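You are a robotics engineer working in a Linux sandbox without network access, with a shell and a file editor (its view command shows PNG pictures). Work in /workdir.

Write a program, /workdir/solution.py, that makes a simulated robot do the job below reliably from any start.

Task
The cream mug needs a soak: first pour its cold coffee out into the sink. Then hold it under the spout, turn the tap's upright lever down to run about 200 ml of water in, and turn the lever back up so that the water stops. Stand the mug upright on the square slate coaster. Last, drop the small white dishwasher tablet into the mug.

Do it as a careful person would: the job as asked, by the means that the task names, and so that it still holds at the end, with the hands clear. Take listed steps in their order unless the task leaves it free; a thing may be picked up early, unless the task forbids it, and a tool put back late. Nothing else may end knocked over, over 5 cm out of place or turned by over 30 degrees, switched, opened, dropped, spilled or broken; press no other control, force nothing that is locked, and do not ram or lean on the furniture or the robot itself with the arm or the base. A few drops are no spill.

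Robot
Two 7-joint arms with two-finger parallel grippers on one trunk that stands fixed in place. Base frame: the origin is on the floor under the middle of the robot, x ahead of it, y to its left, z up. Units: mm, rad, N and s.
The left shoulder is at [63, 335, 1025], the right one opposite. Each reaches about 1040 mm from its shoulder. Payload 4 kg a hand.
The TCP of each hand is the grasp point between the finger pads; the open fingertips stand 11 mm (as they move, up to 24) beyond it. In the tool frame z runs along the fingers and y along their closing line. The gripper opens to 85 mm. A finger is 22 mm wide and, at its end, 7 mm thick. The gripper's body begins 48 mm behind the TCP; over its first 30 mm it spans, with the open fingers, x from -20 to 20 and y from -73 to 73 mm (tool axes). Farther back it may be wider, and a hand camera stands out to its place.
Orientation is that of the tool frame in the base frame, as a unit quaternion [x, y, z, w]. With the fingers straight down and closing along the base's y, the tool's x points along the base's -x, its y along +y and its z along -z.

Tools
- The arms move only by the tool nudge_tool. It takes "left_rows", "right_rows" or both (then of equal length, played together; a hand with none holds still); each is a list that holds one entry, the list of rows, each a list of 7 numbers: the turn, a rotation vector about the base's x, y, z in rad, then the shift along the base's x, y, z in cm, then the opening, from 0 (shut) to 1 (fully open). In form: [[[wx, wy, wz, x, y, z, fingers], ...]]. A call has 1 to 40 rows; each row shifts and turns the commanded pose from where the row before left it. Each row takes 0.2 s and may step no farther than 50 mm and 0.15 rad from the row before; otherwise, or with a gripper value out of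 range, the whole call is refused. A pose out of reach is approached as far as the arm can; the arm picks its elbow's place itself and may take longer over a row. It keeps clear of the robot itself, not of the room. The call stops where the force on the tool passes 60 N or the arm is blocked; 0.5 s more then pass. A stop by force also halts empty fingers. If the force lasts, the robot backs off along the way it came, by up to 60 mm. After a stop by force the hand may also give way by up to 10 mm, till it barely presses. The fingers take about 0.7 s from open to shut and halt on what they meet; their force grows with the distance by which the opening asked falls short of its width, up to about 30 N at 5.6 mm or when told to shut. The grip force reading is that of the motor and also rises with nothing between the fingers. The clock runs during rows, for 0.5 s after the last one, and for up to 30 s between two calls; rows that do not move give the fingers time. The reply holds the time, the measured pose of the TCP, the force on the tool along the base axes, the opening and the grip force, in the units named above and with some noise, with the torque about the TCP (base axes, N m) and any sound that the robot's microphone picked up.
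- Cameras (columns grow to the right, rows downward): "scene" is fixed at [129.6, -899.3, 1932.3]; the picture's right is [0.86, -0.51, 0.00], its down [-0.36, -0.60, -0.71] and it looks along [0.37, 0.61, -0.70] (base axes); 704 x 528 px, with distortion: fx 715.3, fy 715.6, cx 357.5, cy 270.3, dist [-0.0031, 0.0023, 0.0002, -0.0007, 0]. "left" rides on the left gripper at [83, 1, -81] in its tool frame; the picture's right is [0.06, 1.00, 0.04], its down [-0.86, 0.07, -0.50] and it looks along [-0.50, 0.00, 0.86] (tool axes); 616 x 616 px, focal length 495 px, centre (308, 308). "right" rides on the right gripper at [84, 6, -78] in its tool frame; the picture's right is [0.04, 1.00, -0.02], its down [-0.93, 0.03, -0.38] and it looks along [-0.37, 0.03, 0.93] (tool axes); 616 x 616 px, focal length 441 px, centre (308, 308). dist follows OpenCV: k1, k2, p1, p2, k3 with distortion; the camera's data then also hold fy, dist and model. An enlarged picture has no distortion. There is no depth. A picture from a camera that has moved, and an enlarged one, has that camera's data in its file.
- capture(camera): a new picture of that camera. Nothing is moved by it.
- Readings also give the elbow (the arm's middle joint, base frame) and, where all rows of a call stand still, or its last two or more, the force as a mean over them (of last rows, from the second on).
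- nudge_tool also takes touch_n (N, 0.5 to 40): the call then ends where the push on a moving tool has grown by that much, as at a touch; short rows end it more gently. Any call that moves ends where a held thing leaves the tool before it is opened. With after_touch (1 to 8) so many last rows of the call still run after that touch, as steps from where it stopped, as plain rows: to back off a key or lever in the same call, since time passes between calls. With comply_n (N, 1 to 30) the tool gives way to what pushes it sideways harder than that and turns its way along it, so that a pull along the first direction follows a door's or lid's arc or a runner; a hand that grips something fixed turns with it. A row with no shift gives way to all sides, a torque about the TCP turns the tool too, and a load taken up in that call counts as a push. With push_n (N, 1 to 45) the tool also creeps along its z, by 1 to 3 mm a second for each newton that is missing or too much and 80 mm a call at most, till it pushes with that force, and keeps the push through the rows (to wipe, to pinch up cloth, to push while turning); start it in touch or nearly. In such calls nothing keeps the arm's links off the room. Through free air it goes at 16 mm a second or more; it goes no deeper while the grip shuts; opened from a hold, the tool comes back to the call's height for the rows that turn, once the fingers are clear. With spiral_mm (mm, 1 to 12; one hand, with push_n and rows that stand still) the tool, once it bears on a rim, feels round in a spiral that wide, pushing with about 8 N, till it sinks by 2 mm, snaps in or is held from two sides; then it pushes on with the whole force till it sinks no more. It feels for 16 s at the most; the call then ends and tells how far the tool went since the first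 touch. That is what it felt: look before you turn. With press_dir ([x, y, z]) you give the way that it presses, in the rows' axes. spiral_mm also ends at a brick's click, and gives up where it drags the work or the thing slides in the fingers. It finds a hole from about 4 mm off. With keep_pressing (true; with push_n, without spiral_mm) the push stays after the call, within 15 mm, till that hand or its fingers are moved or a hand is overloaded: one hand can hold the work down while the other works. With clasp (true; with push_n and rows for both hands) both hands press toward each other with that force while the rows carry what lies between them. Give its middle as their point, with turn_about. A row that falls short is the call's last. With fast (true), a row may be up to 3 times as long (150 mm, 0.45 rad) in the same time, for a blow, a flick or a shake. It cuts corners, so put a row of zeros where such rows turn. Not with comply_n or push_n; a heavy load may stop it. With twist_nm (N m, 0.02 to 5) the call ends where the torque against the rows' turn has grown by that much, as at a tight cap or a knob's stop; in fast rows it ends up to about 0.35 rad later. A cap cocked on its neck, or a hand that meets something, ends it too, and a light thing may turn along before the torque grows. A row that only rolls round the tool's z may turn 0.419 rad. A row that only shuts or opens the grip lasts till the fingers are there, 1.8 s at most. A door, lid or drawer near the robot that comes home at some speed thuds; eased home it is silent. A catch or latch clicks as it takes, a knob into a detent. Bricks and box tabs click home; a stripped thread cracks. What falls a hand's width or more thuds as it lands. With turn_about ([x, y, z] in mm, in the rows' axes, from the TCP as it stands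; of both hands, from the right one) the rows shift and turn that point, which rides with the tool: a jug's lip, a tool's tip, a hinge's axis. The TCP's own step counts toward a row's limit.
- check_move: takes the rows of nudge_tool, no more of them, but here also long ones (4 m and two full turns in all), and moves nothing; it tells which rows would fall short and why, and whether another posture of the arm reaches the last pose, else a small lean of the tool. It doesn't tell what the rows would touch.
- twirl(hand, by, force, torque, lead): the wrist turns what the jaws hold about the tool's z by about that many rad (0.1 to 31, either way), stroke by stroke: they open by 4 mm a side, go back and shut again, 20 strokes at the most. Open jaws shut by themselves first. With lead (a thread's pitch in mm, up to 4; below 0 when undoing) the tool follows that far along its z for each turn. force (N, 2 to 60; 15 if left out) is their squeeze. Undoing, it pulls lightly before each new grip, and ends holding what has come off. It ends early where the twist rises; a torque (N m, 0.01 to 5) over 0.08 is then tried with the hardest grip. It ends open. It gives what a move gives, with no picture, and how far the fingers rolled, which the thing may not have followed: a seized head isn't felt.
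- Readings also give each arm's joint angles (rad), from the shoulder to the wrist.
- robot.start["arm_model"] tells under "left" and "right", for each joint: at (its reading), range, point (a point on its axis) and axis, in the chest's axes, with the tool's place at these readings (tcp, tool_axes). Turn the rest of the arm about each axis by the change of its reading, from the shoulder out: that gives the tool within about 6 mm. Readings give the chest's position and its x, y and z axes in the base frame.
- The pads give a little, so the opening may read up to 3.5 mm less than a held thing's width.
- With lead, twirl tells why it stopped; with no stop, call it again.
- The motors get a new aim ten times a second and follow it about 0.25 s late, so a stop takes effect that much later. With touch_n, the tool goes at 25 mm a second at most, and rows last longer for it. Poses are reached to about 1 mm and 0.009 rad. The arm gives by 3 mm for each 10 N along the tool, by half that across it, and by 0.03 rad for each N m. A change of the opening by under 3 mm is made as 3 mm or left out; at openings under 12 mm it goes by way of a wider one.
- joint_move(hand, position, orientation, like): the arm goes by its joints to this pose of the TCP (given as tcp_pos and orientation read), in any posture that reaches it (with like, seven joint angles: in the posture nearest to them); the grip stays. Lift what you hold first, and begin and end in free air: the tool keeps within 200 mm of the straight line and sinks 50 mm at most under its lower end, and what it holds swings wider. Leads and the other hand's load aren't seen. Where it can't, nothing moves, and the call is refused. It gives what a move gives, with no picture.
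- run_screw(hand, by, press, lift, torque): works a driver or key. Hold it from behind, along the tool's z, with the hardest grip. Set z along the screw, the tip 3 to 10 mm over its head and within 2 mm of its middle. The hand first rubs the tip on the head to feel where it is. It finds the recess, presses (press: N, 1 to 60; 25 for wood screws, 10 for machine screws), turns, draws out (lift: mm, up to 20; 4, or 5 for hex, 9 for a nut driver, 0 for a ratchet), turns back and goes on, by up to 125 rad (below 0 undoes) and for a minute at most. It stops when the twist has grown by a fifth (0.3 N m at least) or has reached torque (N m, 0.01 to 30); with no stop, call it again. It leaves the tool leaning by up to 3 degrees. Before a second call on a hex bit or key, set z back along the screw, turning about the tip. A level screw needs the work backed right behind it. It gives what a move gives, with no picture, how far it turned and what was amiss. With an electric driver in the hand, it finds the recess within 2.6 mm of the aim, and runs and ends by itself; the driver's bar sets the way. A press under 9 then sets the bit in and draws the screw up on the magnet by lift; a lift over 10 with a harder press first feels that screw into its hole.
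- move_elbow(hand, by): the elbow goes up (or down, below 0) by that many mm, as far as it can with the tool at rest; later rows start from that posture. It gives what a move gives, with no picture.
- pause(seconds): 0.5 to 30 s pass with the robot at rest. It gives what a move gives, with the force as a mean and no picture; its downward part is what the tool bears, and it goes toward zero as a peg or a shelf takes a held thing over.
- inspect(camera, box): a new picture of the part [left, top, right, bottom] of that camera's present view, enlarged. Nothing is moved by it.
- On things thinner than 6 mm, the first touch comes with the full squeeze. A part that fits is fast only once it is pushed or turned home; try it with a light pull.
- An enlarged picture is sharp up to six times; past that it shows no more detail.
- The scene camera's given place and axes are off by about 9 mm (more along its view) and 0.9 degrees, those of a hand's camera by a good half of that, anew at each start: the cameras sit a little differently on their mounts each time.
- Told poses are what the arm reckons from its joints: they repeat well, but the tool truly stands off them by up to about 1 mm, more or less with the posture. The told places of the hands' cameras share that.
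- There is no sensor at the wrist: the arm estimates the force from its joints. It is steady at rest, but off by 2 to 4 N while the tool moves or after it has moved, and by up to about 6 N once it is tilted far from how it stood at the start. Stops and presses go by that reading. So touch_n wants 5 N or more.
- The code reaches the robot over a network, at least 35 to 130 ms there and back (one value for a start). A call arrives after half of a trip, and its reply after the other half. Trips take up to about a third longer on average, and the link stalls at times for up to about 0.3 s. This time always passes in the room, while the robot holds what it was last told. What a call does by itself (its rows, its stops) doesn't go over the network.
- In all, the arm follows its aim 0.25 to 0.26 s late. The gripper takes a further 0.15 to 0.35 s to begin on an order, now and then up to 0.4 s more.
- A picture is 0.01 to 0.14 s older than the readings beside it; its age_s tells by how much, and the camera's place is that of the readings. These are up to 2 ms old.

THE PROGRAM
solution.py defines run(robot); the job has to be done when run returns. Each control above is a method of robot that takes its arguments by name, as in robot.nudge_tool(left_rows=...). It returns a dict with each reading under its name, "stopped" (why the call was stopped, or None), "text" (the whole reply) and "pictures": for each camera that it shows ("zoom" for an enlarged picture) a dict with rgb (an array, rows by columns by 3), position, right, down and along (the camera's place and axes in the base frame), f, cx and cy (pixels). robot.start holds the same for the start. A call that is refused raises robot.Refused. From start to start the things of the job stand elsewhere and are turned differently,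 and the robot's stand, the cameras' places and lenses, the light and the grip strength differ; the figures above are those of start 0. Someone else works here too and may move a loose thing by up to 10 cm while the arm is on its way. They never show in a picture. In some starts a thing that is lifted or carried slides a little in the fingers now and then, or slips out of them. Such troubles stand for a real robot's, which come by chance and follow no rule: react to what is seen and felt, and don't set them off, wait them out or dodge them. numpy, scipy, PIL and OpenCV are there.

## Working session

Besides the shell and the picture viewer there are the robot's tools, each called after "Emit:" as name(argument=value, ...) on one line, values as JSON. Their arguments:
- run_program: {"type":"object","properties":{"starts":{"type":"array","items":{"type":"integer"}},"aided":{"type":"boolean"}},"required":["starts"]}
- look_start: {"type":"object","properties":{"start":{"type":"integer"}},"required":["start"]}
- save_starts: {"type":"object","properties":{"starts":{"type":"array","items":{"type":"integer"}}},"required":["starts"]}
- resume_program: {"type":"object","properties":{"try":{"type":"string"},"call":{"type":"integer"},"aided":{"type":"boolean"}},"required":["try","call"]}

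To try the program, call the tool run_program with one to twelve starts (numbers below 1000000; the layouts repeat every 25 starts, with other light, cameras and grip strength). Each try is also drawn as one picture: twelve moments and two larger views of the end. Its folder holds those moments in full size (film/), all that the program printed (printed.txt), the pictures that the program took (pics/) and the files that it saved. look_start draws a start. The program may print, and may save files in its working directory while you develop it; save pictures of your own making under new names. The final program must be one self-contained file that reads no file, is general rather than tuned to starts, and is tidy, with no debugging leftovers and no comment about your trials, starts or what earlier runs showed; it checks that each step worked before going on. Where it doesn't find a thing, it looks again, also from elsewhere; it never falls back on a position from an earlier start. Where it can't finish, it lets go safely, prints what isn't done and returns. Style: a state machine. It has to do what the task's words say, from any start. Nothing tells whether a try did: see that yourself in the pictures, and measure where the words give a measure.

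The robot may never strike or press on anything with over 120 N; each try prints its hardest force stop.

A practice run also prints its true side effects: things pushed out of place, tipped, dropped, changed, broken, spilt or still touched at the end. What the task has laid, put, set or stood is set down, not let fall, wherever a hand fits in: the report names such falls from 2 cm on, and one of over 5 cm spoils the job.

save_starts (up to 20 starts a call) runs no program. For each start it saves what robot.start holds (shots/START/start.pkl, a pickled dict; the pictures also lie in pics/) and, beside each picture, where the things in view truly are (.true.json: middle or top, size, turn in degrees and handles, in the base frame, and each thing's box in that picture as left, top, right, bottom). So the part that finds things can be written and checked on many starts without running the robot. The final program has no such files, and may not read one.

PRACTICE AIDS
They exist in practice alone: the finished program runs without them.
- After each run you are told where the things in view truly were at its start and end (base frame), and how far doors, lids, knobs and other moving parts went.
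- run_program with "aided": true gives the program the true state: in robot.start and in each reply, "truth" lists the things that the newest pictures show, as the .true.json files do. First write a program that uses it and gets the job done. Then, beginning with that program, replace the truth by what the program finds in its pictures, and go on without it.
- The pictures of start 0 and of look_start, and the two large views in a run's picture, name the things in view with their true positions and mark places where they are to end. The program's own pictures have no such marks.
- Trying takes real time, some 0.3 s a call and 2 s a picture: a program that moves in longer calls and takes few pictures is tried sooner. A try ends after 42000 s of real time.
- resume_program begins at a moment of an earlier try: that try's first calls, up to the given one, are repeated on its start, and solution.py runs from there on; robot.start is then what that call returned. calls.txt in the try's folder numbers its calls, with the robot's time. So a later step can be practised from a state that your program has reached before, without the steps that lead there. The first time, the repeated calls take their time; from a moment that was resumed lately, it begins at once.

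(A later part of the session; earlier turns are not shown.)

Emit:
resume_program(try="015_start107", call=166, aided=true)

```text
start 107: the program ran to its end; ended at 374 s after 14 calls; force stops 0; side effects: mug tipped; mug was dropped, not set down; picture: runs/018_start107/film.png
truly, at the start (base frame, mm): mug middle [956.0, -59.0, 978.0], turned -84.0 degrees; sink bowl middle [610.0, 468.0, 767.0], turned -43.0 degrees; slate coaster middle [876.0, 304.0, 933.0], turned -128.0 degrees; dishwasher tablet middle [774.0, 216.0, 938.0], turned -165.0 degrees
truly, at the end (base frame, mm): mug middle [551.0, 554.0, 786.0], turned 63.0 degrees; sink bowl middle [610.0, 468.0, 767.0], turned -43.0 degrees; slate coaster middle [876.0, 304.0, 933.0], turned -128.0 degrees; dishwasher tablet middle [774.0, 216.0, 938.0], turned -165.0 degrees; tap lever middle [818.0, 602.0, 1003.0], turned to 0.0 degrees (shut 0.0, open 40.0); plug middle [664.0, 730.0, 946.0], turned 0.0 degrees; tap spout middle [719.0, 586.0, 1209.0], turned to -0.0 degrees (shut 0.0, open 60.0); soap bottle middle [345.0, 828.0, 1013.0], turned -68.0 degrees
truly, parts that move: tap lever turns from 0 (shut) to 40 (open) degrees: 0 at the start, 0 to 0 on the way, 0 at the end; tap spout turns from 0 (shut) to 60 (open) degrees: -0 at the start, -0 to -0 on the way, -0 at the end
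None 364.5 860.5 [ 20.   0. -20.] 80.9 32.7 [4.9, -1.8, -5.1]
None 365.9 877.4 [ 21.   0. -20.] 80.9 32.6 [4.5, 0.3, -4.9]
None 367.3 892.6 [ 20.   0. -21.] 80.9 32.5 [3.7, -0.3, -5.9]
None 368.7 908.9 [ 20.  -0. -21.] 80.9 32.4 [4.9, 1.3, -4.8]
None 370.1 925.2 [ 21.  -0. -20.] 80.9 32.8 [2.4, -1.8, -6.5]
None 371.5 941.0 [ 20.  -0. -20.] 80.9 32.3 [3.0, -0.9, -4.9]
stopped in row 4 (left hand): the held thing left the tool; the commanded pose is now the measured one 373.9 957.7 [ -49.   79. -172.] 0.0 15.0 [3.5, -0.2, 0.1]
```

```bash
cd /workdir/runs && grep "swing\|lever turn\|!!.*60\|passed" 015_start104/log.txt | cut -c13-200; echo; sed -n '/FILL_STANDING/,/PICK_MUG/p' 015_start106/log.txt | grep -v "snap\|\. mug" | cut -c1-150; for s in 102 103 114; do echo $s; grep "swing\|lever turn" 015_start$s/log.txt | cut -c13-100; done
```

```text
swing t 234.5 aim 11.0 angle 6.1 alt 6.1 F [20.9  5.3  1.6] w 11.5
swing t 235.5 aim 19.9 angle 14.2 alt 13.6 F [25.3  6.2  1.4] w 11.2
swing t 243.4 aim -5.6 angle 3.5 alt 3.2 F [-38.3 -10.5   5.1] w 10.8
swing t 244.3 aim -7.6 angle 1.9 alt 1.5 F [-39.5 -10.2   5.1] w 10.8
swing t 245.1 aim -9.4 angle 0.4 alt -0.2 F [-40.8 -11.1   4.4] w 11.2
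!! 246.1 nudge_tool stopped in row 1 (right hand): the force on the tool passed its limit at 73 N (the readings are from after the stop); the commanded pose is now the measured one
swing t 246.9 aim -0.0 angle -0.2 alt -0.5 F [-5.7  0.1  1.2] w 10.8
swing t 247.7 aim -2.5 angle -0.3 alt -0.5 F [-29.   -9.7   1.4] w 10.8
swing t 248.5 aim -5.0 angle -0.4 alt -0.5 F [-47.4 -15.4  -0.5] w 10.8
swing t 249.3 aim -2.2 angle -0.5 alt -0.5 F [-28.4 -10.8   1.8] w 10.8
   . lever turn -0.6

 134.3 s  FILL_STANDING
          the hands can't reach spout and lever at once, so the mug stands under the spout
            to the lever: left #0/12 at [ 114. -164.  186.] az 40 pitch 0 err 1.3 q [-0.   1.1 -0.6  0.9 -1.1 -1.9  1.2]
            swing t 151.5 aim 11.0 angle 7.3 alt 7.3 F [24.8 -7.   2. ] w 12.0
            swing t 152.5 aim 18.7 angle 13.5 alt 13.0 F [27.3 -7.8  4.4] w 11.6
            swing t 158.1 aim -5.2 angle 4.8 alt 4.4 F [-37.3   9.1  -0.4] w 11.2
            swing t 158.9 aim -7.7 angle 3.2 alt 2.9 F [-42.3   7.8   0.2] w 11.2
            swing t 159.6 aim -9.4 angle 2.2 alt 1.8 F [-42.6   8.2   1.2] w 11.2
            swing t 160.4 aim -11.0 angle 1.0 alt 0.9 F [-46.8   8.    0.8] w 11.6
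            swing t 161.2 aim -11.9 angle 0.7 alt 0.6 F [-46.8   7.1   0.9] w 11.6
            swing t 161.9 aim -12.8 angle 0.6 alt 0.3 F [-46.5   6.2   1.2] w 11.6
            swing t 162.7 aim -13.8 angle 0.2 alt 0.1 F [-47.3   5.4   0.9] w 11.6
            swing t 163.5 aim -14.6 angle -0.2 alt -0.5 F [-46.5   4.    0.7] w 11.6
            swing t 164.2 aim -15.6 angle -0.4 alt -0.8 F [-46.3   5.    1. ] w 11.6
            swing t 165.0 aim -16.6 angle -0.5 alt -0.8 F [-47.1   3.9   1.7] w 11.6
            swing t 165.8 aim -17.5 angle -0.5 alt -0.8 F [-47.8   3.3   1.5] w 11.6
            swing t 166.5 aim -18.3 angle -0.5 alt -0.8 F [-48.4   2.6   1.3] w 11.6
            swing t 167.3 aim -19.1 angle -0.5 alt -0.8 F [-48.7   2.3   1.5] w 11.6
            swing t 168.4 aim -7.9 angle -0.5 alt -0.8 F [-22.9   2.1   3. ] w 11.6
            flow 90 swept 1.438
          the left arm stopped: the hand fell short of its aim
 172.3 s  RECOVER
            to the lever: left #0/12 at [ 114. -165.  187.] az 40 pitch 0 err 1.3 q [ 0.   1.1 -0.5  0.9 -1.2 -1.9  1.2]
            swing t 183.2 aim -0.0 angle -0.0 alt 0.1 F [ 5.  -1.6  1.5] w 11.6
            swing t 184.1 aim -2.5 angle -0.0 alt 0.1 F [-5.5  0.1  1.6] w 11.6
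            swing t 184.8 aim -5.0 angle -0.0 alt 0.1 F [-15.5   3.    0.6] w 11.6
            swing t 185.6 aim -7.5 angle -0.0 alt -0.2 F [-27.7   6.    1.1] w 11.6
            swing t 186.3 aim -10.0 angle -0.1 alt -0.2 F [-36.9   8.2   0.9] w 11.6
            swing t 187.1 aim -12.5 angle -0.1 alt -0.2 F [-45.    8.5   1.2] w 11.6
            swing t 187.8 aim -13.7 angle -0.2 alt -0.2 F [-46.5   7.9   0.8] w 11.6
            swing t 188.6 aim -14.7 angle -0.2 alt -0.2 F [-47.    6.9   1.6] w 11.6
            swing t 189.4 aim -15.6 angle -0.2 alt -0.2 F [-47.7   6.2   1.4] w 11.6
            swing t 190.2 aim -16.4 angle -0.2 alt -0.5 F [-48.2   5.6   1.4] w 11.6
            swing t 191.1 aim -17.2 angle -0.3 alt -0.5 F [-48.4   4.4   1. ] w 11.6
            swing t 191.8 aim -18.0 angle -0.3 alt -0.5 F [-49.    3.8   0.8] w 11.6
            swing t 192.6 aim -18.8 angle -0.3 alt -0.5 F [-49.7   3.1   0.3] w 11.6
            swing t 193.8 aim -7.7 angle -0.2 alt -0.2 F [-23.3   5.2   1.6] w 11.6
          the left arm stopped: the hand fell short of its aim
 197.5 s  RECOVER
            to the lever: left #0/12 at [ 115. -164.  187.] az 40 pitch 0 err 1.0 q [ 0.   1.1 -0.5  0.9 -1.2 -1.8  1.2]
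            swing t 208.9 aim -0.0 angle -0.0 alt 0.1 F [ 4.4 -2.7  3.3] w 11.6
            swing t 209.7 aim -2.5 angle -0.0 alt 0.1 F [-8.5  1.   3. ] w 11.6
            swing t 210.5 aim -5.0 angle -0.0 alt -0.2 F [-17.9   3.6   2.5] w 11.6
            swing t 211.3 aim -7.5 angle -0.1 alt -0.2 F [-29.8   6.5   3.1] w 11.6
            swing t 212.0 aim -10.0 angle -0.1 alt -0.2 F [-38.1   7.6   2.6] w 11.6
            swing t 212.8 aim -12.4 angle -0.2 alt -0.2 F [-44.6   7.7   2.5] w 11.6
            swing t 213.6 aim -13.7 angle -0.2 alt -0.5 F [-45.    7.7   1.6] w 11.6
            swing t 214.3 aim -14.9 angle -0.2 alt -0.5 F [-45.2   6.8   2.5] w 11.6
            swing t 215.1 aim -16.1 angle -0.3 alt -0.5 F [-46.6   5.3   2.2] w 11.6
            swing t 215.8 aim -17.0 angle -0.3 alt -0.5 F [-46.5   4.6   2.7] w 11.6
            swing t 216.8 aim -18.0 angle -0.3 alt -0.5 F [-48.    3.4   2.1] w 11.6
            swing t 217.6 aim -18.8 angle -0.3 alt -0.5 F [-48.3   2.3   1.9] w 11.6
            swing t 218.3 aim -19.6 angle -0.3 alt -0.5 F [-49.2   1.7   2.2] w 11.6
            swing t 219.5 aim -8.0 angle -0.2 alt -0.2 F [-30.1   4.7   2.3] w 11.6
          the left arm stopped: the hand fell short of its aim
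 223.4 s  RECOVER
            to the lever: left #0/12 at [ 114. -164.  187.] az 40 pitch 0 err 1.0 q [ 0.   1.1 -0.5  0.9 -1.2 -1.8  1.2]
            swing t 234.4 aim -0.0 angle -0.0 alt 0.1 F [ 2.3 -2.  -0.1] w 11.6
            swing t 235.1 aim -2.5 angle -0.0 alt 0.1 F [-8.8  1.1 -0.5] w 11.6
            swing t 235.9 aim -5.0 angle -0.0 alt 0.1 F [-21.1   4.1   0.2] w 11.6
            swing t 236.7 aim -7.5 angle -0.0 alt -0.2 F [-29.2   5.3   0.2] w 11.6
            swing t 237.4 aim -10.0 angle -0.1 alt -0.2 F [-41.6   8.1  -0.4] w 11.6
            swing t 238.2 aim -11.8 angle -0.1 alt -0.2 F [-46.    8.3   1.3] w 11.6
            swing t 238.9 aim -12.9 angle -0.1 alt -0.2 F [-47.5   6.9   0.5] w 11.6
            swing t 239.7 aim -13.7 angle -0.2 alt -0.2 F [-48.1   6.1   1.1] w 11.6
            swing t 240.5 aim -14.5 angle -0.2 alt -0.2 F [-48.8   5.4   0.8] w 11.6
            swing t 241.2 aim -15.3 angle -0.2 alt -0.2 F [-47.6   4.6   0.1] w 11.6
            swing t 242.0 aim -16.1 angle -0.2 alt -0.2 F [-48.3   4.   -0.1] w 11.6
            swing t 242.8 aim -16.9 angle -0.2 alt -0.5 F [-49.6   2.4   0.5] w 11.6
            swing t 243.8 aim -6.9 angle -0.1 alt -0.2 F [-24.3   3.6   1.8] w 11.6
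               . lever turn 0.1
            to a viewpoint: right #0/20 at [-120.  -23.  158.] az 18 pitch 30 err 0.7 q [ 0.8  1.  -1.   0.9  1.5  0.6 -0.8]
               . inside [0.83, 0.5, 0.5] [-0.1 -0.  -0.1] [-0. -0.] 145 False
          the mug holds 145 ml
 281.1 s  FILL_STANDING
          the hands can't reach spout and lever at once, so the mug stands under the spout
            to the lever: left #0/12 at [ 115. -163.  188.] az 40 pitch 0 err 1.1 q [ 0.1  1.1 -0.2  0.9  1.7  1.7 -2. ]
            swing t 310.7 aim 11.0 angle 6.7 alt 6.4 F [24.  -6.9  3. ] w 12.0
            swing t 311.6 aim 11.3 angle 6.7 alt 6.4 F [22.7 -6.7  0.8] w 11.6
            swing t 315.9 aim -4.6 angle 4.0 alt 3.5 F [-33.5   5.5   1.3] w 11.2
            swing t 316.7 aim -6.9 angle 3.2 alt 2.9 F [-39.2   6.4   2.7] w 11.2
            swing t 317.5 aim -8.4 angle 2.6 alt 2.4 F [-42.6   7.4   3.4] w 11.2
            swing t 318.2 aim -9.2 angle 2.1 alt 1.8 F [-43.2   9.    3.1] w 11.2
            swing t 319.0 aim -10.0 angle 1.7 alt 1.5 F [-45.6   6.7   3.4] w 11.6
            swing t 320.0 aim -3.0 angle 1.7 alt 1.5 F [-16.6   0.5   2.8] w 11.6
            flow 90 swept 0.625
               . lever turn 1.8
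            to a viewpoint: left #0/20 at [-79.  94. 174.] az -31 pitch 40 err 1.6 q [ 0.7 -0.6  1.1  2.2  0.7  0.4 -0.2]
               . inside [0.86, 0.64, 0.64] [ 0.1 -0.1  0. ] [0. 0.] 210 False
          the mug holds 210 ml
 335.8 s  PICK_MUG
102
swing t 162.4 aim 11.0 angle 7.3 alt 7.0 F [20.2  4.1  1.9] w 13.2
swing t 163.4 aim 18.7 angle 14.8 alt 13.9 F [21.3  1.7  0.8] w 12.4
swing t 172.9 aim -3.9 angle 2.3 alt 2.4 F [-25.2  -8.   -0.8] w 11.6
swing t 173.7 aim -6.4 angle 0.5 alt 0.9 F [-30.9  -6.6  -0.3] w 11.6
swing t 174.5 aim -8.9 angle -1.4 alt 0.1 F [-30.7  -9.4  -0.8] w 11.6
swing t 175.3 aim -11.4 angle -3.5 alt -0.2 F [-33.9  -6.9  -0.6] w 11.6
swing t 176.1 aim -13.4 angle -5.2 alt -0.2 F [-31.7  -5.7   0.8] w 11.6
swing t 176.9 aim -8.5 angle -5.2 alt -0.2 F [-5.7  2.   1.7] w 11.6
   . lever turn 0.2
103
swing t 154.9 aim 11.0 angle 7.3 alt 7.0 F [22.5  5.4 -1.3] w 12.1
swing t 155.9 aim 18.7 angle 13.9 alt 12.7 F [23.5  4.4 -0.1] w 11.7
swing t 163.8 aim -4.8 angle 0.0 alt -0.2 F [-47.2 -16.8   0.5] w 11.7
swing t 164.6 aim -1.9 angle 0.0 alt -0.2 F [-21.1  -9.2  -0.6] w 11.7
   . lever turn -0.6
114
swing t 172.4 aim 11.0 angle 7.8 alt 7.3 F [16.8  1.6  0.2] w 11.6
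swing t 173.6 aim 18.2 angle 14.4 alt 13.9 F [19.6  3.1  0.6] w 11.6
swing t 181.2 aim -3.8 angle 3.1 alt 2.9 F [-30.9  -8.7  -0.5] w 11.2
swing t 182.1 aim -6.1 angle 1.1 alt 0.9 F [-34.3  -9.    0. ] w 11.2
swing t 182.9 aim -7.9 angle -0.1 alt -0.2 F [-36.2  -9.4   0.5] w 11.2
swing t 183.8 aim -9.3 angle -0.3 alt -0.2 F [-40.8 -10.1   0.5] w 11.2
swing t 184.6 aim -10.1 angle -0.4 alt -0.2 F [-47.3 -11.6  -0.6] w 11.2
swing t 185.7 aim -4.3 angle -0.4 alt -0.2 F [-17.   -4.8   0.7] w 11.2
   . lever turn -0.2
```

```bash
cd /workdir/dev; wc -l p*.py; cat build.sh; cat ed.py; ls /workdir/runs | tail -20; free -m
```

```text
   225 p1_base.py
   393 p2_arm.py
    48 p3_stub.py
   698 p3_vision.py
   235 p4_plan.py
   847 p5_job.py
     0 p6_stub.py
    25 p7_debug.py
    26 p8_vdebug.py
    15 pk.py
  2512 total
#!/bin/bash
cd /workdir/dev
case $1 in
 aided) cat p1_base.py p2_arm.py p3_stub.py p4_plan.py p5_job.py p6_stub.py p7_debug.py > ../solution.py;;
 debug) cat p1_base.py p2_arm.py p3_vision.py p4_plan.py p5_job.py p7_debug.py p8_vdebug.py > ../solution.py;;
 final) cat p1_base.py p2_arm.py p3_vision.py p4_plan.py p5_job.py | grep -v "#DBG" > ../solution.py;;
esac
wc -l ../solution.py
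class F:
    def __init__(s,p): s.p=f'/workdir/dev/{p}.py'; s.s=open(s.p).read()
    def r(s,a,b,n=1):
        assert s.s.count(a)==n,(s.s.count(a),a); s.s=s.s.replace(a,b); return s
    def cut(s,a,b,new):
        i=s.s.index(a); j=s.s.index(b,i) if b else len(s.s); s.s=s.s[:i]+new+s.s[j:]; return s
    def __enter__(s): return s
    def __exit__(s,t,*a):
        if t is None: open(s.p,'w').write(s.s)
013_start8
013_start9
014_start0
014_start13
014_start5
015_start101
015_start102
015_start103
015_start104
015_start106
015_start107
015_start108
015_start109
015_start110
015_start111
015_start112
015_start114
016_start107
017_start107
018_start107
               total        used        free      shared  buff/cache   available
Mem:            3983         303        3737          13         134        3680
Swap:              0           0           0
```

```bash
cd /workdir/dev; cat p5_job.py
```

```text
# ------------------------------------------------------------------------------------- the tap

WATER_ML, WATER_LEAST, WATER_MOST = 200.0, 182.0, 232.0


class Lever:
    """The tap's lever in a hand's grip. Logs its angle over time, since the flow goes with the angle."""
    ROW_S, DELAY_S, STEP = 0.2, 0.25, 5 * DEG

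    def __init__(self, arm, kitchen, viewpoint, upright_view, drag):
        self.arm, self.kitchen = arm, kitchen
        self.viewpoint, self.upright_view = viewpoint, upright_view
        self.idle_force = arm.reading("wrist_force")
        self.grip = self.aimed = arm.pose
        self.aim, self.lag, self.drag = 0.0, 0.0, drag
        self.log, self.is_held = [], False

    def seize(self, angle):
        """Shuts the fingers on the rod, which leans by this angle, and gives way to any side load."""
        width = self.arm.set_opening(0)
        across = self.arm.axes[:, 1]
        load = (self.arm.reading("wrist_force") - self.idle_force) @ across
        if abs(load) > 6:
            self.arm.send([np.append(np.zeros(3), 0.015 * load * across)] + [np.zeros(6)])
        self.aimed = self.arm.pose
        self.grip = self.aimed - (lever_pose(self.kitchen, self.aimed, angle, 0.0) - self.aimed)
        self.grip[5], self.aim = 0.0, angle
        self.is_held = 6 < width < 19

    @property
    def angle(self):
        spoke = np.subtract(Kitchen.LEVER_GRIP, Kitchen.LEVER_PIVOT) * self.kitchen.scale
        spoke = spoke + (self.arm.tcp - self.grip[:3]) @ self.kitchen.axes
        return np.arctan2(-spoke[0], spoke[2])

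    @property
    def force(self):
        return abs((self.arm.reading("wrist_force") - self.idle_force) @ self.kitchen.axes[:, 0])

    def swing(self, aim):
        """Carries the aim round the pivot; the arm gives under the load, so the lever lags behind."""
        before = self.angle
        aims = np.linspace(self.aim, aim, int(np.ceil(abs(aim - self.aim) / self.STEP + 1e-6)) + 1)

        def angles():
            return np.maximum(np.clip(before, aims - self.lag, aims + self.lag), 0)

        poses = np.array([lever_pose(self.kitchen, self.grip, *pair) for pair in zip(aims, angles())])[1:]
        stopped = self.arm.follow([poses], aim=self.aimed)
        if stopped:
            self.aim, self.aimed = self.angle, self.arm.pose
            raise Setback(f"the lever hand stopped: {stopped}")
        self.aim, self.aimed = aim, poses[-1]
        if aim > before + 2 * DEG:
            self.lag, self.drag = np.clip(aim - self.angle, 0, 10 * DEG), self.force
        times = self.arm.link.clock - 0.5 + self.DELAY_S - self.ROW_S * np.arange(len(aims))[::-1]
        self.log += list(zip(times, angles()))

    def swept(self, until):
        """The lever's angle summed over time, in rad s."""
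        times, angles = np.array(self.log + [(max(until, self.log[-1][0]), self.log[-1][1])]).T
        return np.sum(np.diff(times) * (angles[1:] + angles[:-1]) / 2)

    def closing_sweep(self):
        """What a closing that begins now will add to that sum."""
        speed = self.STEP / self.ROW_S
        return self.angle * (0.1 + self.DELAY_S + (self.aim - self.angle + self.lag + self.angle / 2) / speed)

    def open(self, angle):
        if not self.log:
            self.swing(11 * DEG)
        self.swing(angle + self.lag)

    def shut(self):
        """Pushes the lever up against its stop. A part of the push stays, so that nothing draws it back."""
        firm, most = max(self.drag + 22, 36), 50
        for _ in range(2):
            with suppress(Setback):     # a stop by force may back the hand off, and the lever with it
                self.swing(-self.lag)
                for _ in range(12):
                    spare = min(firm - self.force, most - norm(self.arm.reading("wrist_force")))
                    if spare < 0 or self.angle < -4 * DEG:
                        break
                    self.swing(self.aim - np.clip((spare + 3) / 6, 0.8, 2.5) * DEG)
                return self.swing(self.aim + 0.6 * (self.angle - self.aim))
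            self.lag, most = 0.0, most - 6


# ------------------------------------------------------------------------------------- the job

@dataclass
class Hold:
    """The mug in a hand: the plan's grip, and where the mug was last seen in the tool frame."""
    arm: Arm
    grip: int
    turn: int
    planned_pitch: float
    handle: float       # its azimuth from the hand's
    rim: np.ndarray
    axis: np.ndarray
    doubts: int = 0     # how often setting it down was broken off
    setbacks: int = 0

    @property
    def pitch(self):
        """The hand's pitch that has the mug upright."""
        return np.arctan2(-self.axis[2], self.axis[0])

    def corrected(self, pose):
        """The pose that has the mug where the planned pose would have had it."""
        rim = pose[:3] + rim_offset(pose[3], self.planned_pitch)
        pose = make_pose(rim, pose[3], self.pitch)
        return moved(pose, -tool_axes(pose) @ self.rim)

    @property
    def is_poor(self):
        rim = tool_axes(make_pose(np.zeros(3), 0.0, self.pitch)) @ self.rim
        return rim[2] < 12 or rim[0] > 15 or abs(self.pitch - self.planned_pitch) > 14 * DEG


class State(Enum):
    SURVEY = auto()
    PICK_MUG = auto()
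    CARRY_MUG = auto()
    POUR = auto()
    FILL = auto()
    FILL_STANDING = auto()
    SET_DOWN = auto()
    CHECK_MUG = auto()
    PICK_TABLET = auto()
    DROP_TABLET = auto()
    RECOVER = auto()
    DONE = auto()


class Job:
    """Each state is a method of that name, which does its step, checks it and returns the next state."""
    MOST_STEPS, MOST_SETBACKS = 90, 12
    # Sets of stations to look at the worktop from: u, v, distance, pitch, and azimuth from u, in degrees.
    SEARCHES = (((-10, -360, 480, 40, 15), (-170, -340, 450, 55, 0), (-80, -560, 480, 45, -30)),
                ((90, -400, 400, 35, -20), (-150, -560, 400, 55, 20), (-110, -300, 400, 45, -45)),
                ((0, 0, 420, 45, 0), (-100, 380, 480, 45, 0)))

    def __init__(self, robot):
        self.link = Link(robot)
        self.arms = {hand: Arm(self.link, hand) for hand in HANDS}
        self.eyes = Eyes(self.link, self.arms)
        self.kitchen = self.mug = self.coaster = self.tablet = None
        self.clutter = []
        self.surveyed, self.setbacks = False, 0
        self.is_cramped = False             # no way was found lately, so paths may pass closer to things
        self.parked = set()
        self.plan = self.hold = self.lever = None
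        self.shunned = []                   # grips with which the arm got nowhere
        self.tablet_hold = None             # the arm, and the tablet's middle in its tool frame
        self.contents, self.water = Contents.SLOPS, 0.0
        self.flow = 90.0                    # ml/s for each rad of the lever, until it is measured
        self.tap_hand = None                # the hand that opened the tap, until it is seen shut
        self.on_coaster = self.tablet_dropped = self.tablet_in = False

    def run(self):
        state = State.SURVEY
        try:
            for _ in range(self.MOST_STEPS):
                if state is State.DONE or self.setbacks > self.MOST_SETBACKS:
                    break
                print(f"{self.link.clock:6.1f} s  {state.name}")
                try:
                    state = getattr(self, state.name.lower())()
                except Setback as setback:
                    print(f"          {setback}")
                    state, self.setbacks = State.RECOVER, self.setbacks + 1
                    self.is_cramped = isinstance(setback, NoWay)
        finally:
            self.finish()

    # Moving about

    def other(self, arm):
        return self.arms[HANDS[1 - HANDS.index(arm.name)]]

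    def obstacles(self, arm=None, without=()):
        loose = [self.mug if self.hold is None else None,
                 None if self.tablet_hold or self.tablet_dropped else self.tablet]
        posts = [post for thing in loose if thing and not any(thing is x for x in without) for post in thing.posts()]
        return Obstacles(self.kitchen, self.clutter + posts, arm and self.other(arm).present_balls(),
                         Obstacles.margin / (2 if self.is_cramped else 1))

    def park_pose(self, arm):
        bearing = arm.side * np.clip(arm.side * self.kitchen.yaw + 50 * DEG, 25 * DEG, 90 * DEG)
        place = arm.shoulder + 400 * heading(bearing)
        return make_pose((place[0], place[1], self.kitchen.top + 330), bearing, 60 * DEG)

    def park(self, arm):
        if arm.name in self.parked:
            return
        pose, bearing = self.park_pose(arm), arm.bearing(arm.tcp)
        # Failing that pose, any other will do that is high and near the shoulder: there the joints may swing freely.
        goals = [pose] + [make_pose(np.append((arm.shoulder + radius * heading(bearing))[:2], pose[2]), arm.pose[3], pitch)
                          for radius in (430, 520, 600) for pitch in (arm.pose[4], 50 * DEG, 25 * DEG)]
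        paths = (arm.route(goal, self.obstacles(arm), thorough=thorough) for goal in goals for thorough in (False, True))
        path = next((path for path in paths if path is not None), None)
        if path is None:
            arm.raise_elbow(10)
            raise NoWay(f"no clear way back for the {arm.name} arm")
        arm.run(path)
        if not arm.unwind(pose):
            self.straighten(arm, 10 * DEG, np.pi)
            arm.unwind(pose)
        self.parked.add(arm.name)

    def straighten(self, arm, pitch, most_tilt):
        """Unwinds the joints where the hand is in line with the forearm."""
        for bearing, lean in itertools.product((arm.bearing(arm.tcp), self.park_pose(arm)[3]), (0.25, -0.3)):
            pose = arm.straight_wrist_pose(bearing, pitch, lean)
            if self.obstacles(arm).gap(arm.planned_balls(pose, load=arm.load)) > 50:
                path = arm.route(pose, self.obstacles(arm), pace=Arm.SMOOTH, thorough=True)
                if path is not None:
                    arm.run(path)
                    arm.raise_elbow(4)
                    arm.unwind(pose, most_tilt)
                    return

    def freshen(self, arm):
        """Gets the arm out of a wound-up posture."""
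        if self.hold and self.hold.arm is arm:
            self.straighten(arm, self.hold.pitch, 16 * DEG)
        else:
            self.park(arm)

    def travel(self, options, aim, alone=True):
        """Takes the first of the options (arm, goal, poses to follow it, tag) with a clear way; returns its tag."""
        options = list(options)
        for fresh in (False, True):
            prepared = set()
            for rank, (arm, goal, then, tag) in enumerate(options if fresh else options[:4]):
                if arm.name not in prepared:
                    prepared.add(arm.name)
                    if alone:
                        self.park(self.other(arm))
                    if fresh:
                        self.freshen(arm)
                    arm.raise_elbow(10 if fresh else 70)
                pace = Arm.SMOOTH if arm.grip == 0 else Arm.BRISK
                reserve = 0.2 if fresh else 0.5
                path = arm.route(goal, self.obstacles(arm), then, pace, False, reserve)
                if path is None and rank % 5 == 0:
                    path = arm.route(goal, self.obstacles(arm), then, pace, True, reserve)
                if path is not None:
                    self.parked.discard(arm.name)
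                    self.is_cramped = False
                    arm.run(path)
                    if not then or arm.rehearse(np.vstack(arm.straight(then, Arm.BRISK))) is not None:
                        return tag
        raise NoWay(f"found no clear way {aim}")

    def look_at(self, target, distance, pitch, azimuth=None, hands=HANDS, opening=FULL_OPENING):
        """A picture of the target by the camera of whichever free hand gets the better view."""
        options = [(cost + 0.3 * (hand in self.parked), self.arms[hand], pose) for hand in hands
                   for cost, pose in views(self.arms[hand], self.eyes.mounts[hand], target, distance, pitch,
                                           self.obstacles(), azimuth)]
        options.sort(key=lambda option: option[0])
        arm = self.travel(((arm, pose, (), arm) for _, arm, pose in options), "to a viewpoint")
        arm.open_to(opening)
        return self.eyes.snap(arm.name)

    def scan(self, stations):
        """Pictures of the worktop from as many of these stations as can be reached."""
        pictures = []
        for u, v, distance, pitch, turn in stations:
            with suppress(NoWay):
                target, azimuth = self.kitchen.point((u, v, 0)), self.kitchen.yaw + turn * DEG
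                pictures.append(self.look_at(target, distance, pitch * DEG, azimuth))
        return pictures

    def see(self, find, pictures, near=None):
        """Finds a thing close to its last place, else anywhere in these pictures; or None."""
        bodies = post_bodies([(top, 0.8 * radius) for top, radius in self.clutter], self.kitchen)
        if find is not find_mug and self.mug and not self.hold:
            bodies += mug_bodies(self.mug)
        pictures = [picture.without(bodies) for picture in pictures]
        return (near and find(pictures, self.kitchen, near)) or find(pictures, self.kitchen)

    def locate(self, find, name, pictures=(), near=None):
        """As see(), but failing that it looks all over the worktop, from other places each time."""
        thing = self.see(find, pictures or [self.eyes.snap("scene")], near)
        for stations in self.SEARCHES:
            thing = thing or self.see(find, self.scan(stations) + [self.eyes.snap("scene")])
        if not thing:
            raise Setback(f"the {name} is not to be seen")
        return thing

    def grounded(self, mug):
        """The mug at the very level of what it stands on."""
        if mug is None or mug.foot[2] < self.kitchen.top - 50:
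            return mug
        on_coaster = self.coaster and norm((mug.foot - self.coaster.top)[:2]) < self.coaster.size[0] / 2
        return replace(mug, foot=np.append(mug.foot[:2], self.coaster.top[2] if on_coaster else self.kitchen.top))

    def see_mug(self, *cameras):
        return self.grounded(self.see(find_mug, [self.eyes.snap(camera) for camera in cameras], self.mug))

    def notice_moves(self, *cameras):
        """Looks whether the coaster or the tablet is somewhere else by now."""
        pictures, before = [self.eyes.snap(camera) for camera in cameras], (self.coaster, self.tablet)

        def newest(find, known):
            seen = self.see(find, pictures, known)
            return seen if seen and (not known or norm(seen.top - known.top) > 14) else known

        self.coaster = newest(find_coaster, self.coaster)
        if not self.tablet_dropped:
            self.tablet = newest(find_tablet, self.tablet)
        return self.coaster is not before[0] or self.tablet is not before[1]
< truncated lines 315-553 >
..."the water still runs")
        return State.CARRY_MUG

    def gauge_standing_mug(self):
        picture = self.look_at(self.mug.rim, 330, 35 * DEG)
        self.mug = self.locate(find_mug, "mug", [picture], self.mug)
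        return look_into_standing(picture, self.mug).volume

    def is_under_spout(self):
        return self.mug is not None and norm((self.mug.foot - self.kitchen.point(Kitchen.OUTLET))[:2]) < 20

    def fill_standing(self):
        levers = [(cost, self.arms[hand], grip) for hand in HANDS for grip, cost in zip(*self.plan.levers[hand])]
        if not levers:
            raise Setback("neither hand reaches the lever")
        arm = min(levers, key=lambda lever: lever[0])[1]
        print("          the hands can't reach spout and lever at once, so the mug stands under the spout")
        self.take_lever(arm, self.plan.levers[arm.name][0][:12], True)
        # No camera watches the water here, so a first part tells the flow for the rest.
        before, swept = self.water, self.run_water(min(WATER_ML, self.water + 130), watched=False)
        self.leave_lever()
        self.judge_water(self.gauge_standing_mug(), self.flow * swept)
        if self.water > before + 60:
            self.flow = np.clip((self.water - before) / swept, 45, 250)
        return State.FILL_STANDING if self.contents is Contents.NOTHING and self.is_under_spout() else State.PICK_MUG

    def stand_mug(self, puts, wary=False):
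        """Stands the held mug on the first of these (spot, azimuth) that it gets to; returns that spot.

        If wary it looks once more from there, and returns None if things have been moved.
        """
        hold, arm = self.hold, self.hold.arm

        def options():
            for spot, azimuth in puts:
                pose = mug_grip(self.mug, self.plan.spots[spot], azimuth, hold.planned_pitch)
                down = hold.corrected(pose)
                above = moved(down, LIFT * UP)
                yield arm, arm.drawn_in(above, arm.load.mass), (above, down, moved(down, back=STAND_OFF)), (spot, pose)

        spot, pose = self.travel(options(), "to stand the mug down")
        if wary and spot != MugPlan.BOWL and self.notice_moves(arm.name, "scene"):
            print("          things are not where they were seen before")
            return None
        self.watch_hold()
        down = hold.corrected(pose)
        if arm.overload(down, arm.load.mass) > 0:
            arm.brace(self.kitchen.top + 110)
        arm.go(moved(down, 24 * UP), pace=Arm.SLOW)
        self.lower_mug(self.plan.spots[spot][2], pose[3] + hold.handle, 14 if spot == MugPlan.BOWL else 6)
        return spot

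    def lower_mug(self, level, handle, doubt):
        """Lowers the mug until it touches, at about this level, and lets it go."""
        hold, arm = self.hold, self.hold.arm
        height = self.mug.rim[2] - self.mug.foot[2]
        down = moved(arm.pose, (level + height - (arm.tcp + arm.axes @ hold.rim)[2]) * UP)
        if arm.tcp[2] > down[2] + doubt + 5:
            arm.go(moved(down, (doubt + 3) * UP), pace=Arm.SLOW)
        arm.follow(arm.straight([moved(down, -doubt * UP)], (1.6, 0.03)), touch_n=7)
        self.mug = replace(self.mug, foot=np.append((arm.tcp + arm.axes @ hold.rim)[:2], level), handle=handle)
        self.let_mug_go()
        self.withdraw(arm)

    def let_mug_go(self):
        arm, self.hold = self.hold.arm, None
        arm.load = NO_LOAD
        arm.set_opening(FULL_OPENING)

    def set_down(self):
        hold, arm = self.hold, self.hold.arm
        self.park(self.other(arm))
        self.notice_moves("scene")
        self.plan = MugPlan(self.arms, self.mug, self.coaster, self.obstacles())
        puts = self.plan.puts(self.contents, hold.grip, hold.turn, leeway=1 + self.setbacks)
        spot = self.stand_mug(puts or self.plan.refuges(hold.grip, hold.turn), wary=hold.doubts < 3)
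        if spot is None:
            hold.doubts += 1
            return State.SET_DOWN
        if spot == MugPlan.COASTER:
            return State.CHECK_MUG
        self.mug = self.see_mug(arm.name)
        return State.FILL_STANDING if spot == MugPlan.BOWL and self.is_under_spout() else State.PICK_MUG

    def check_mug(self):
        """Sees that the mug stands on the coaster and, once the tablet is dropped, that it lies inside."""
        picture = self.look_at((self.mug.foot + self.mug.rim) / 2, 270, (50 + 10 * (self.setbacks % 3)) * DEG)
        before, self.mug = self.mug, self.grounded(self.locate(find_mug, "mug", [picture], self.mug))
        if not self.on_coaster or norm(self.mug.foot - before.foot) > 5:
            self.coaster = self.locate(find_coaster, "coaster", [picture], self.coaster)
        self.on_coaster = norm((self.mug.foot - self.coaster.top)[:2]) < 12
        volume = look_into_standing(picture, self.mug).volume
        if not self.tablet_dropped:
            self.water = volume or self.water
        elif not self.tablet_in:
            self.tablet_in = holds_tablet(picture, self.mug) or (volume or 0) > self.water + 16
            if not self.tablet_in:
                self.tablet = self.locate(find_tablet, "tablet")
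                self.tablet_dropped = False
        if not self.on_coaster:
            return State.PICK_MUG
        return State.DONE if self.tablet_in else State.PICK_TABLET

    def tablet_drops(self, arm, middle):
        """(cost, pose) that have the held tablet in the mug's mouth, best first."""
        turn, pitch, height = combinations(np.arange(-60, 61, 20) * DEG, np.arange(5, 86, 10) * DEG, (-8, 4, 14, 26))
        poses = make_pose(self.mug.rim + height[:, None] * UP, arm.bearing(self.mug.rim) + turn, pitch)
        poses = moved(poses, -tool_axes(poses) @ middle)
        costs = np.max([arm.strain(p, self.obstacles(), 45.0) for p in (poses, moved(poses, 35 * UP))], 0)
        costs = np.where(height > 26 - 36 * pitch, costs + height / 30, np.inf)
        return [(costs[i], poses[i]) for i, in best(costs, 10)]

    def tablet_picks(self, tablet, hands=HANDS):
        """(cost, arm, grip, width), best first; a hand that can't take it on to the mug comes last."""
        grips, widths = tablet_grips(tablet)
        obstacles, picks = self.obstacles(without=[self.tablet]), []
        obstacles.posts += [(top - 3 * UP, radius) for top, radius in self.coaster.posts()]
        for arm in (self.arms[hand] for hand in hands):
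            onward = min((cost for cost, _ in self.tablet_drops(arm, np.array([0, 0, 18.0]))), default=10.0)
            costs = np.max([arm.strain(p, obstacles, 62.0) for p in (
                grips, moved(grips, back=STAND_OFF), moved(grips, LIFT * UP))], 0)
            costs += onward + 0.5 * np.cos(grips[:, 4]) + widths / 60
            picks += [(costs[i], arm, grips[i], widths[i]) for i, in best(costs, 6)]
        return sorted(picks, key=lambda pick: pick[0])

    def pick_tablet(self):
        self.tablet = self.tablet or self.locate(find_tablet, "tablet")

        def options():
            for _, arm, grip, _ in self.tablet_picks(self.tablet):
                near = moved(grip, back=STAND_OFF)
                yield arm, self.hover_pose(arm, near), (near, grip, moved(grip, LIFT * UP)), (arm, grip)

        arm, grip = self.travel(options(), "to the tablet")
        arm.open_to(FULL_OPENING)
        planned, hover = self.tablet, arm.pose
        for close in (False, True):
            self.tablet = self.see(find_tablet, [self.eyes.snap(arm.name)], self.tablet)
            if not self.tablet or norm((self.tablet.top - planned.top)[:2]) > 14:
                print("          the tablet is not where it was seen before")
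                if close:
                    arm.go(hover)
                return State.PICK_TABLET
            grips, widths = tablet_grips(self.tablet)
            same = np.argmin(np.abs(wrap(grips[:, 3:5] - grip[3:5])).sum(1))
            grip, width = grips[same], widths[same]
            if close:
                arm.set_opening(width + 24)
            arm.go(moved(grip, back=24 if close else STAND_OFF))
        if arm.feel(grip, 8):
            if norm(arm.tcp - grip[:3]) > 7:
                raise Setback("the hand met something on its way round the tablet")
            arm.go(moved(arm.pose, 3 * UP))
        held = arm.set_opening(0)
        if abs(held - width) > 6:
            raise Setback(f"the fingers shut to {held:.0f} mm, which is not the tablet's width")
        self.tablet_hold = arm, (self.tablet.top - UP * self.tablet.size[2] / 2 - arm.tcp) @ arm.axes
        arm.load = Load(np.array([[*self.tablet_hold[1], 22.0]]), 0.0)
        arm.go(moved(grip, LIFT * UP), pace=Arm.SLOW)
        return State.DROP_TABLET

    def has_tablet(self):
        return self.tablet_hold[0].grip == 0 and self.tablet_hold[0].opening > 9

    def let_tablet_go(self, gap):
        arm, self.tablet_hold = self.tablet_hold[0], None
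        arm.load = NO_LOAD
        arm.set_opening(arm.opening + gap)

    def lay_tablet(self, spots):
        """Lays the held tablet on the first of these spots that the hand gets to."""
        arm, middle = self.tablet_hold
        poses = [make_pose(spot + UP * self.tablet.size[2] / 2, arm.bearing(spot), arm.pose[4]) for spot in spots]
        poses = [moved(pose, -tool_axes(pose) @ middle) for pose in poses]
        azimuth = arm.pose[3]
        spot, pose = self.travel(((arm, moved(pose, LIFT * UP), (pose,), (spot, pose))
                                  for spot, pose in zip(spots, poses)), "to lay the tablet down")
        arm.feel(pose, 7)
        self.let_tablet_go(20)
        self.tablet = replace(self.tablet, top=spot + UP * self.tablet.size[2], yaw=self.tablet.yaw + pose[3] - azimuth)
        self.withdraw(arm)
        arm.set_opening(FULL_OPENING)

    def drop_tablet(self):
        arm, middle = self.tablet_hold
        if not self.has_tablet():
            raise Setback("the tablet has left the fingers")
        drops = self.tablet_drops(arm, middle)
        if not drops:
            # Out of this hand's reach: hand it over by way of a spot that is near both shoulders.
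            spots = MugPlan.free_spots(self.mug, self.coaster, self.obstacles())
            self.lay_tablet(sorted(spots, key=lambda spot: max(norm(spot - a.shoulder) for a in self.arms.values())))
            return State.PICK_TABLET
        pose = self.travel(((arm, moved(pose, 35 * UP), (pose,), pose) for _, pose in drops), "over the mug")
        if not self.has_tablet():
            raise Setback("the tablet has left the fingers")
        mug = self.see_mug(arm.name, "scene")
        if mug and norm((mug.foot - self.mug.foot)[:2]) > 10:
            print("          the mug is not where it was seen before")
            self.mug = mug
            return State.DROP_TABLET
        if arm.feel(pose, 7) and self.has_tablet():
            raise Setback("the hand met something over the mug")
        self.let_tablet_go(9)
        self.tablet_dropped = True
        arm.go(moved(pose, 35 * UP), pace=Arm.SLOW)
        arm.set_opening(FULL_OPENING)
        return State.CHECK_MUG

    def secure_tap(self):
        """Shuts the tap if it may be running."""
        if self.tap_hand and not self.lever.is_held:
            obstacles = self.obstacles(self.tap_hand)
            self.take_lever(self.tap_hand, lever_grips(self.tap_hand, obstacles)[0][:12], self.hold is None)
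        if self.lever and self.lever.is_held:
            try:
                self.lever.shut()
            finally:
                self.leave_lever()

    def free_hands(self):
        """Forgets what has left the fingers, and draws the empty hands back and opens them."""
        if self.hold and not self.has_mug():
            self.let_mug_go()
            self.mug = None
        if self.tablet_hold and not self.has_tablet():
            self.tablet_dropped = norm((self.tablet_hold[0].tcp - self.mug.rim)[:2]) < 70
            self.let_tablet_go(20)
            self.tablet = None
        busy = [self.hold and self.hold.arm, self.tablet_hold and self.tablet_hold[0]]
        for arm in self.arms.values():
            if arm not in busy and arm.name not in self.parked:
                if arm.grip == 0:
                    arm.set_opening(arm.opening + 20)
                if arm.tcp[2] < self.kitchen.top + 160:
                    self.withdraw(arm)
                self.park(arm)
            if arm not in busy:
                arm.open_to(FULL_OPENING)

    def recover_hold(self):
        """Rights the held mug; if the arm doesn't get away with it, stands it back to take it in another way."""
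        hold, arm = self.hold, self.hold.arm
        hold.setbacks += 1
        if abs(arm.pose[5]) > 0.01:
            arm.go(moved(arm.pose, roll=-arm.pose[5]))
        if hold.setbacks < 2 or norm((arm.tcp + arm.axes @ hold.rim - self.mug.foot)[:2]) > 20:
            return State.CARRY_MUG
        self.shunned.append(hold.grip)
        self.lower_mug(self.mug.foot[2], arm.pose[3] + hold.handle, 14)
        return State.PICK_MUG

    def recover(self):
        if not self.surveyed:
            return State.SURVEY
        self.secure_tap()
        self.free_hands()
        if self.hold:
            return self.recover_hold()
        if self.tablet_hold:
            return State.DROP_TABLET
        self.mug = self.mug or self.locate(find_mug, "mug")
        if self.contents is Contents.WATER and self.mug.foot[2] > self.kitchen.top - 50:
            return State.CHECK_MUG
        if self.contents is Contents.NOTHING and self.is_under_spout():
            self.judge_water(self.gauge_standing_mug())
        return State.FILL_STANDING if self.contents is Contents.NOTHING and self.is_under_spout() else State.PICK_MUG

    def put_all_down(self):
        if self.hold:
            self.stand_mug(self.plan.refuges(self.hold.grip, self.hold.turn))
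        if self.tablet_hold:
            spots = MugPlan.free_spots(self.mug, self.coaster, self.obstacles())
            self.lay_tablet(sorted(spots, key=lambda spot: norm(spot - self.tablet_hold[0].tcp)))

    def finish(self):
        """Leaves the tap shut and the hands empty and clear, and says what isn't done."""
        if self.surveyed:
            for step in (self.secure_tap, self.free_hands, self.put_all_down, self.free_hands):
                try:
                    step()
                except Setback as setback:
                    print(f"          {setback}")
        undone = [step for step, done in (
            ("pouring the mug out", self.contents is not Contents.SLOPS),
            ("running the water in", self.contents is Contents.WATER),
            ("shutting the tap", self.tap_hand is None),
            ("standing the mug on the coaster", self.on_coaster),
            ("dropping the tablet in", self.tablet_in),
            ("clearing the hands", len(self.parked) == len(HANDS))) if not done]
        print("Not done: " + "; ".join(undone) if undone else "The job is done.")


def run(robot):
    Job(robot).run()
```

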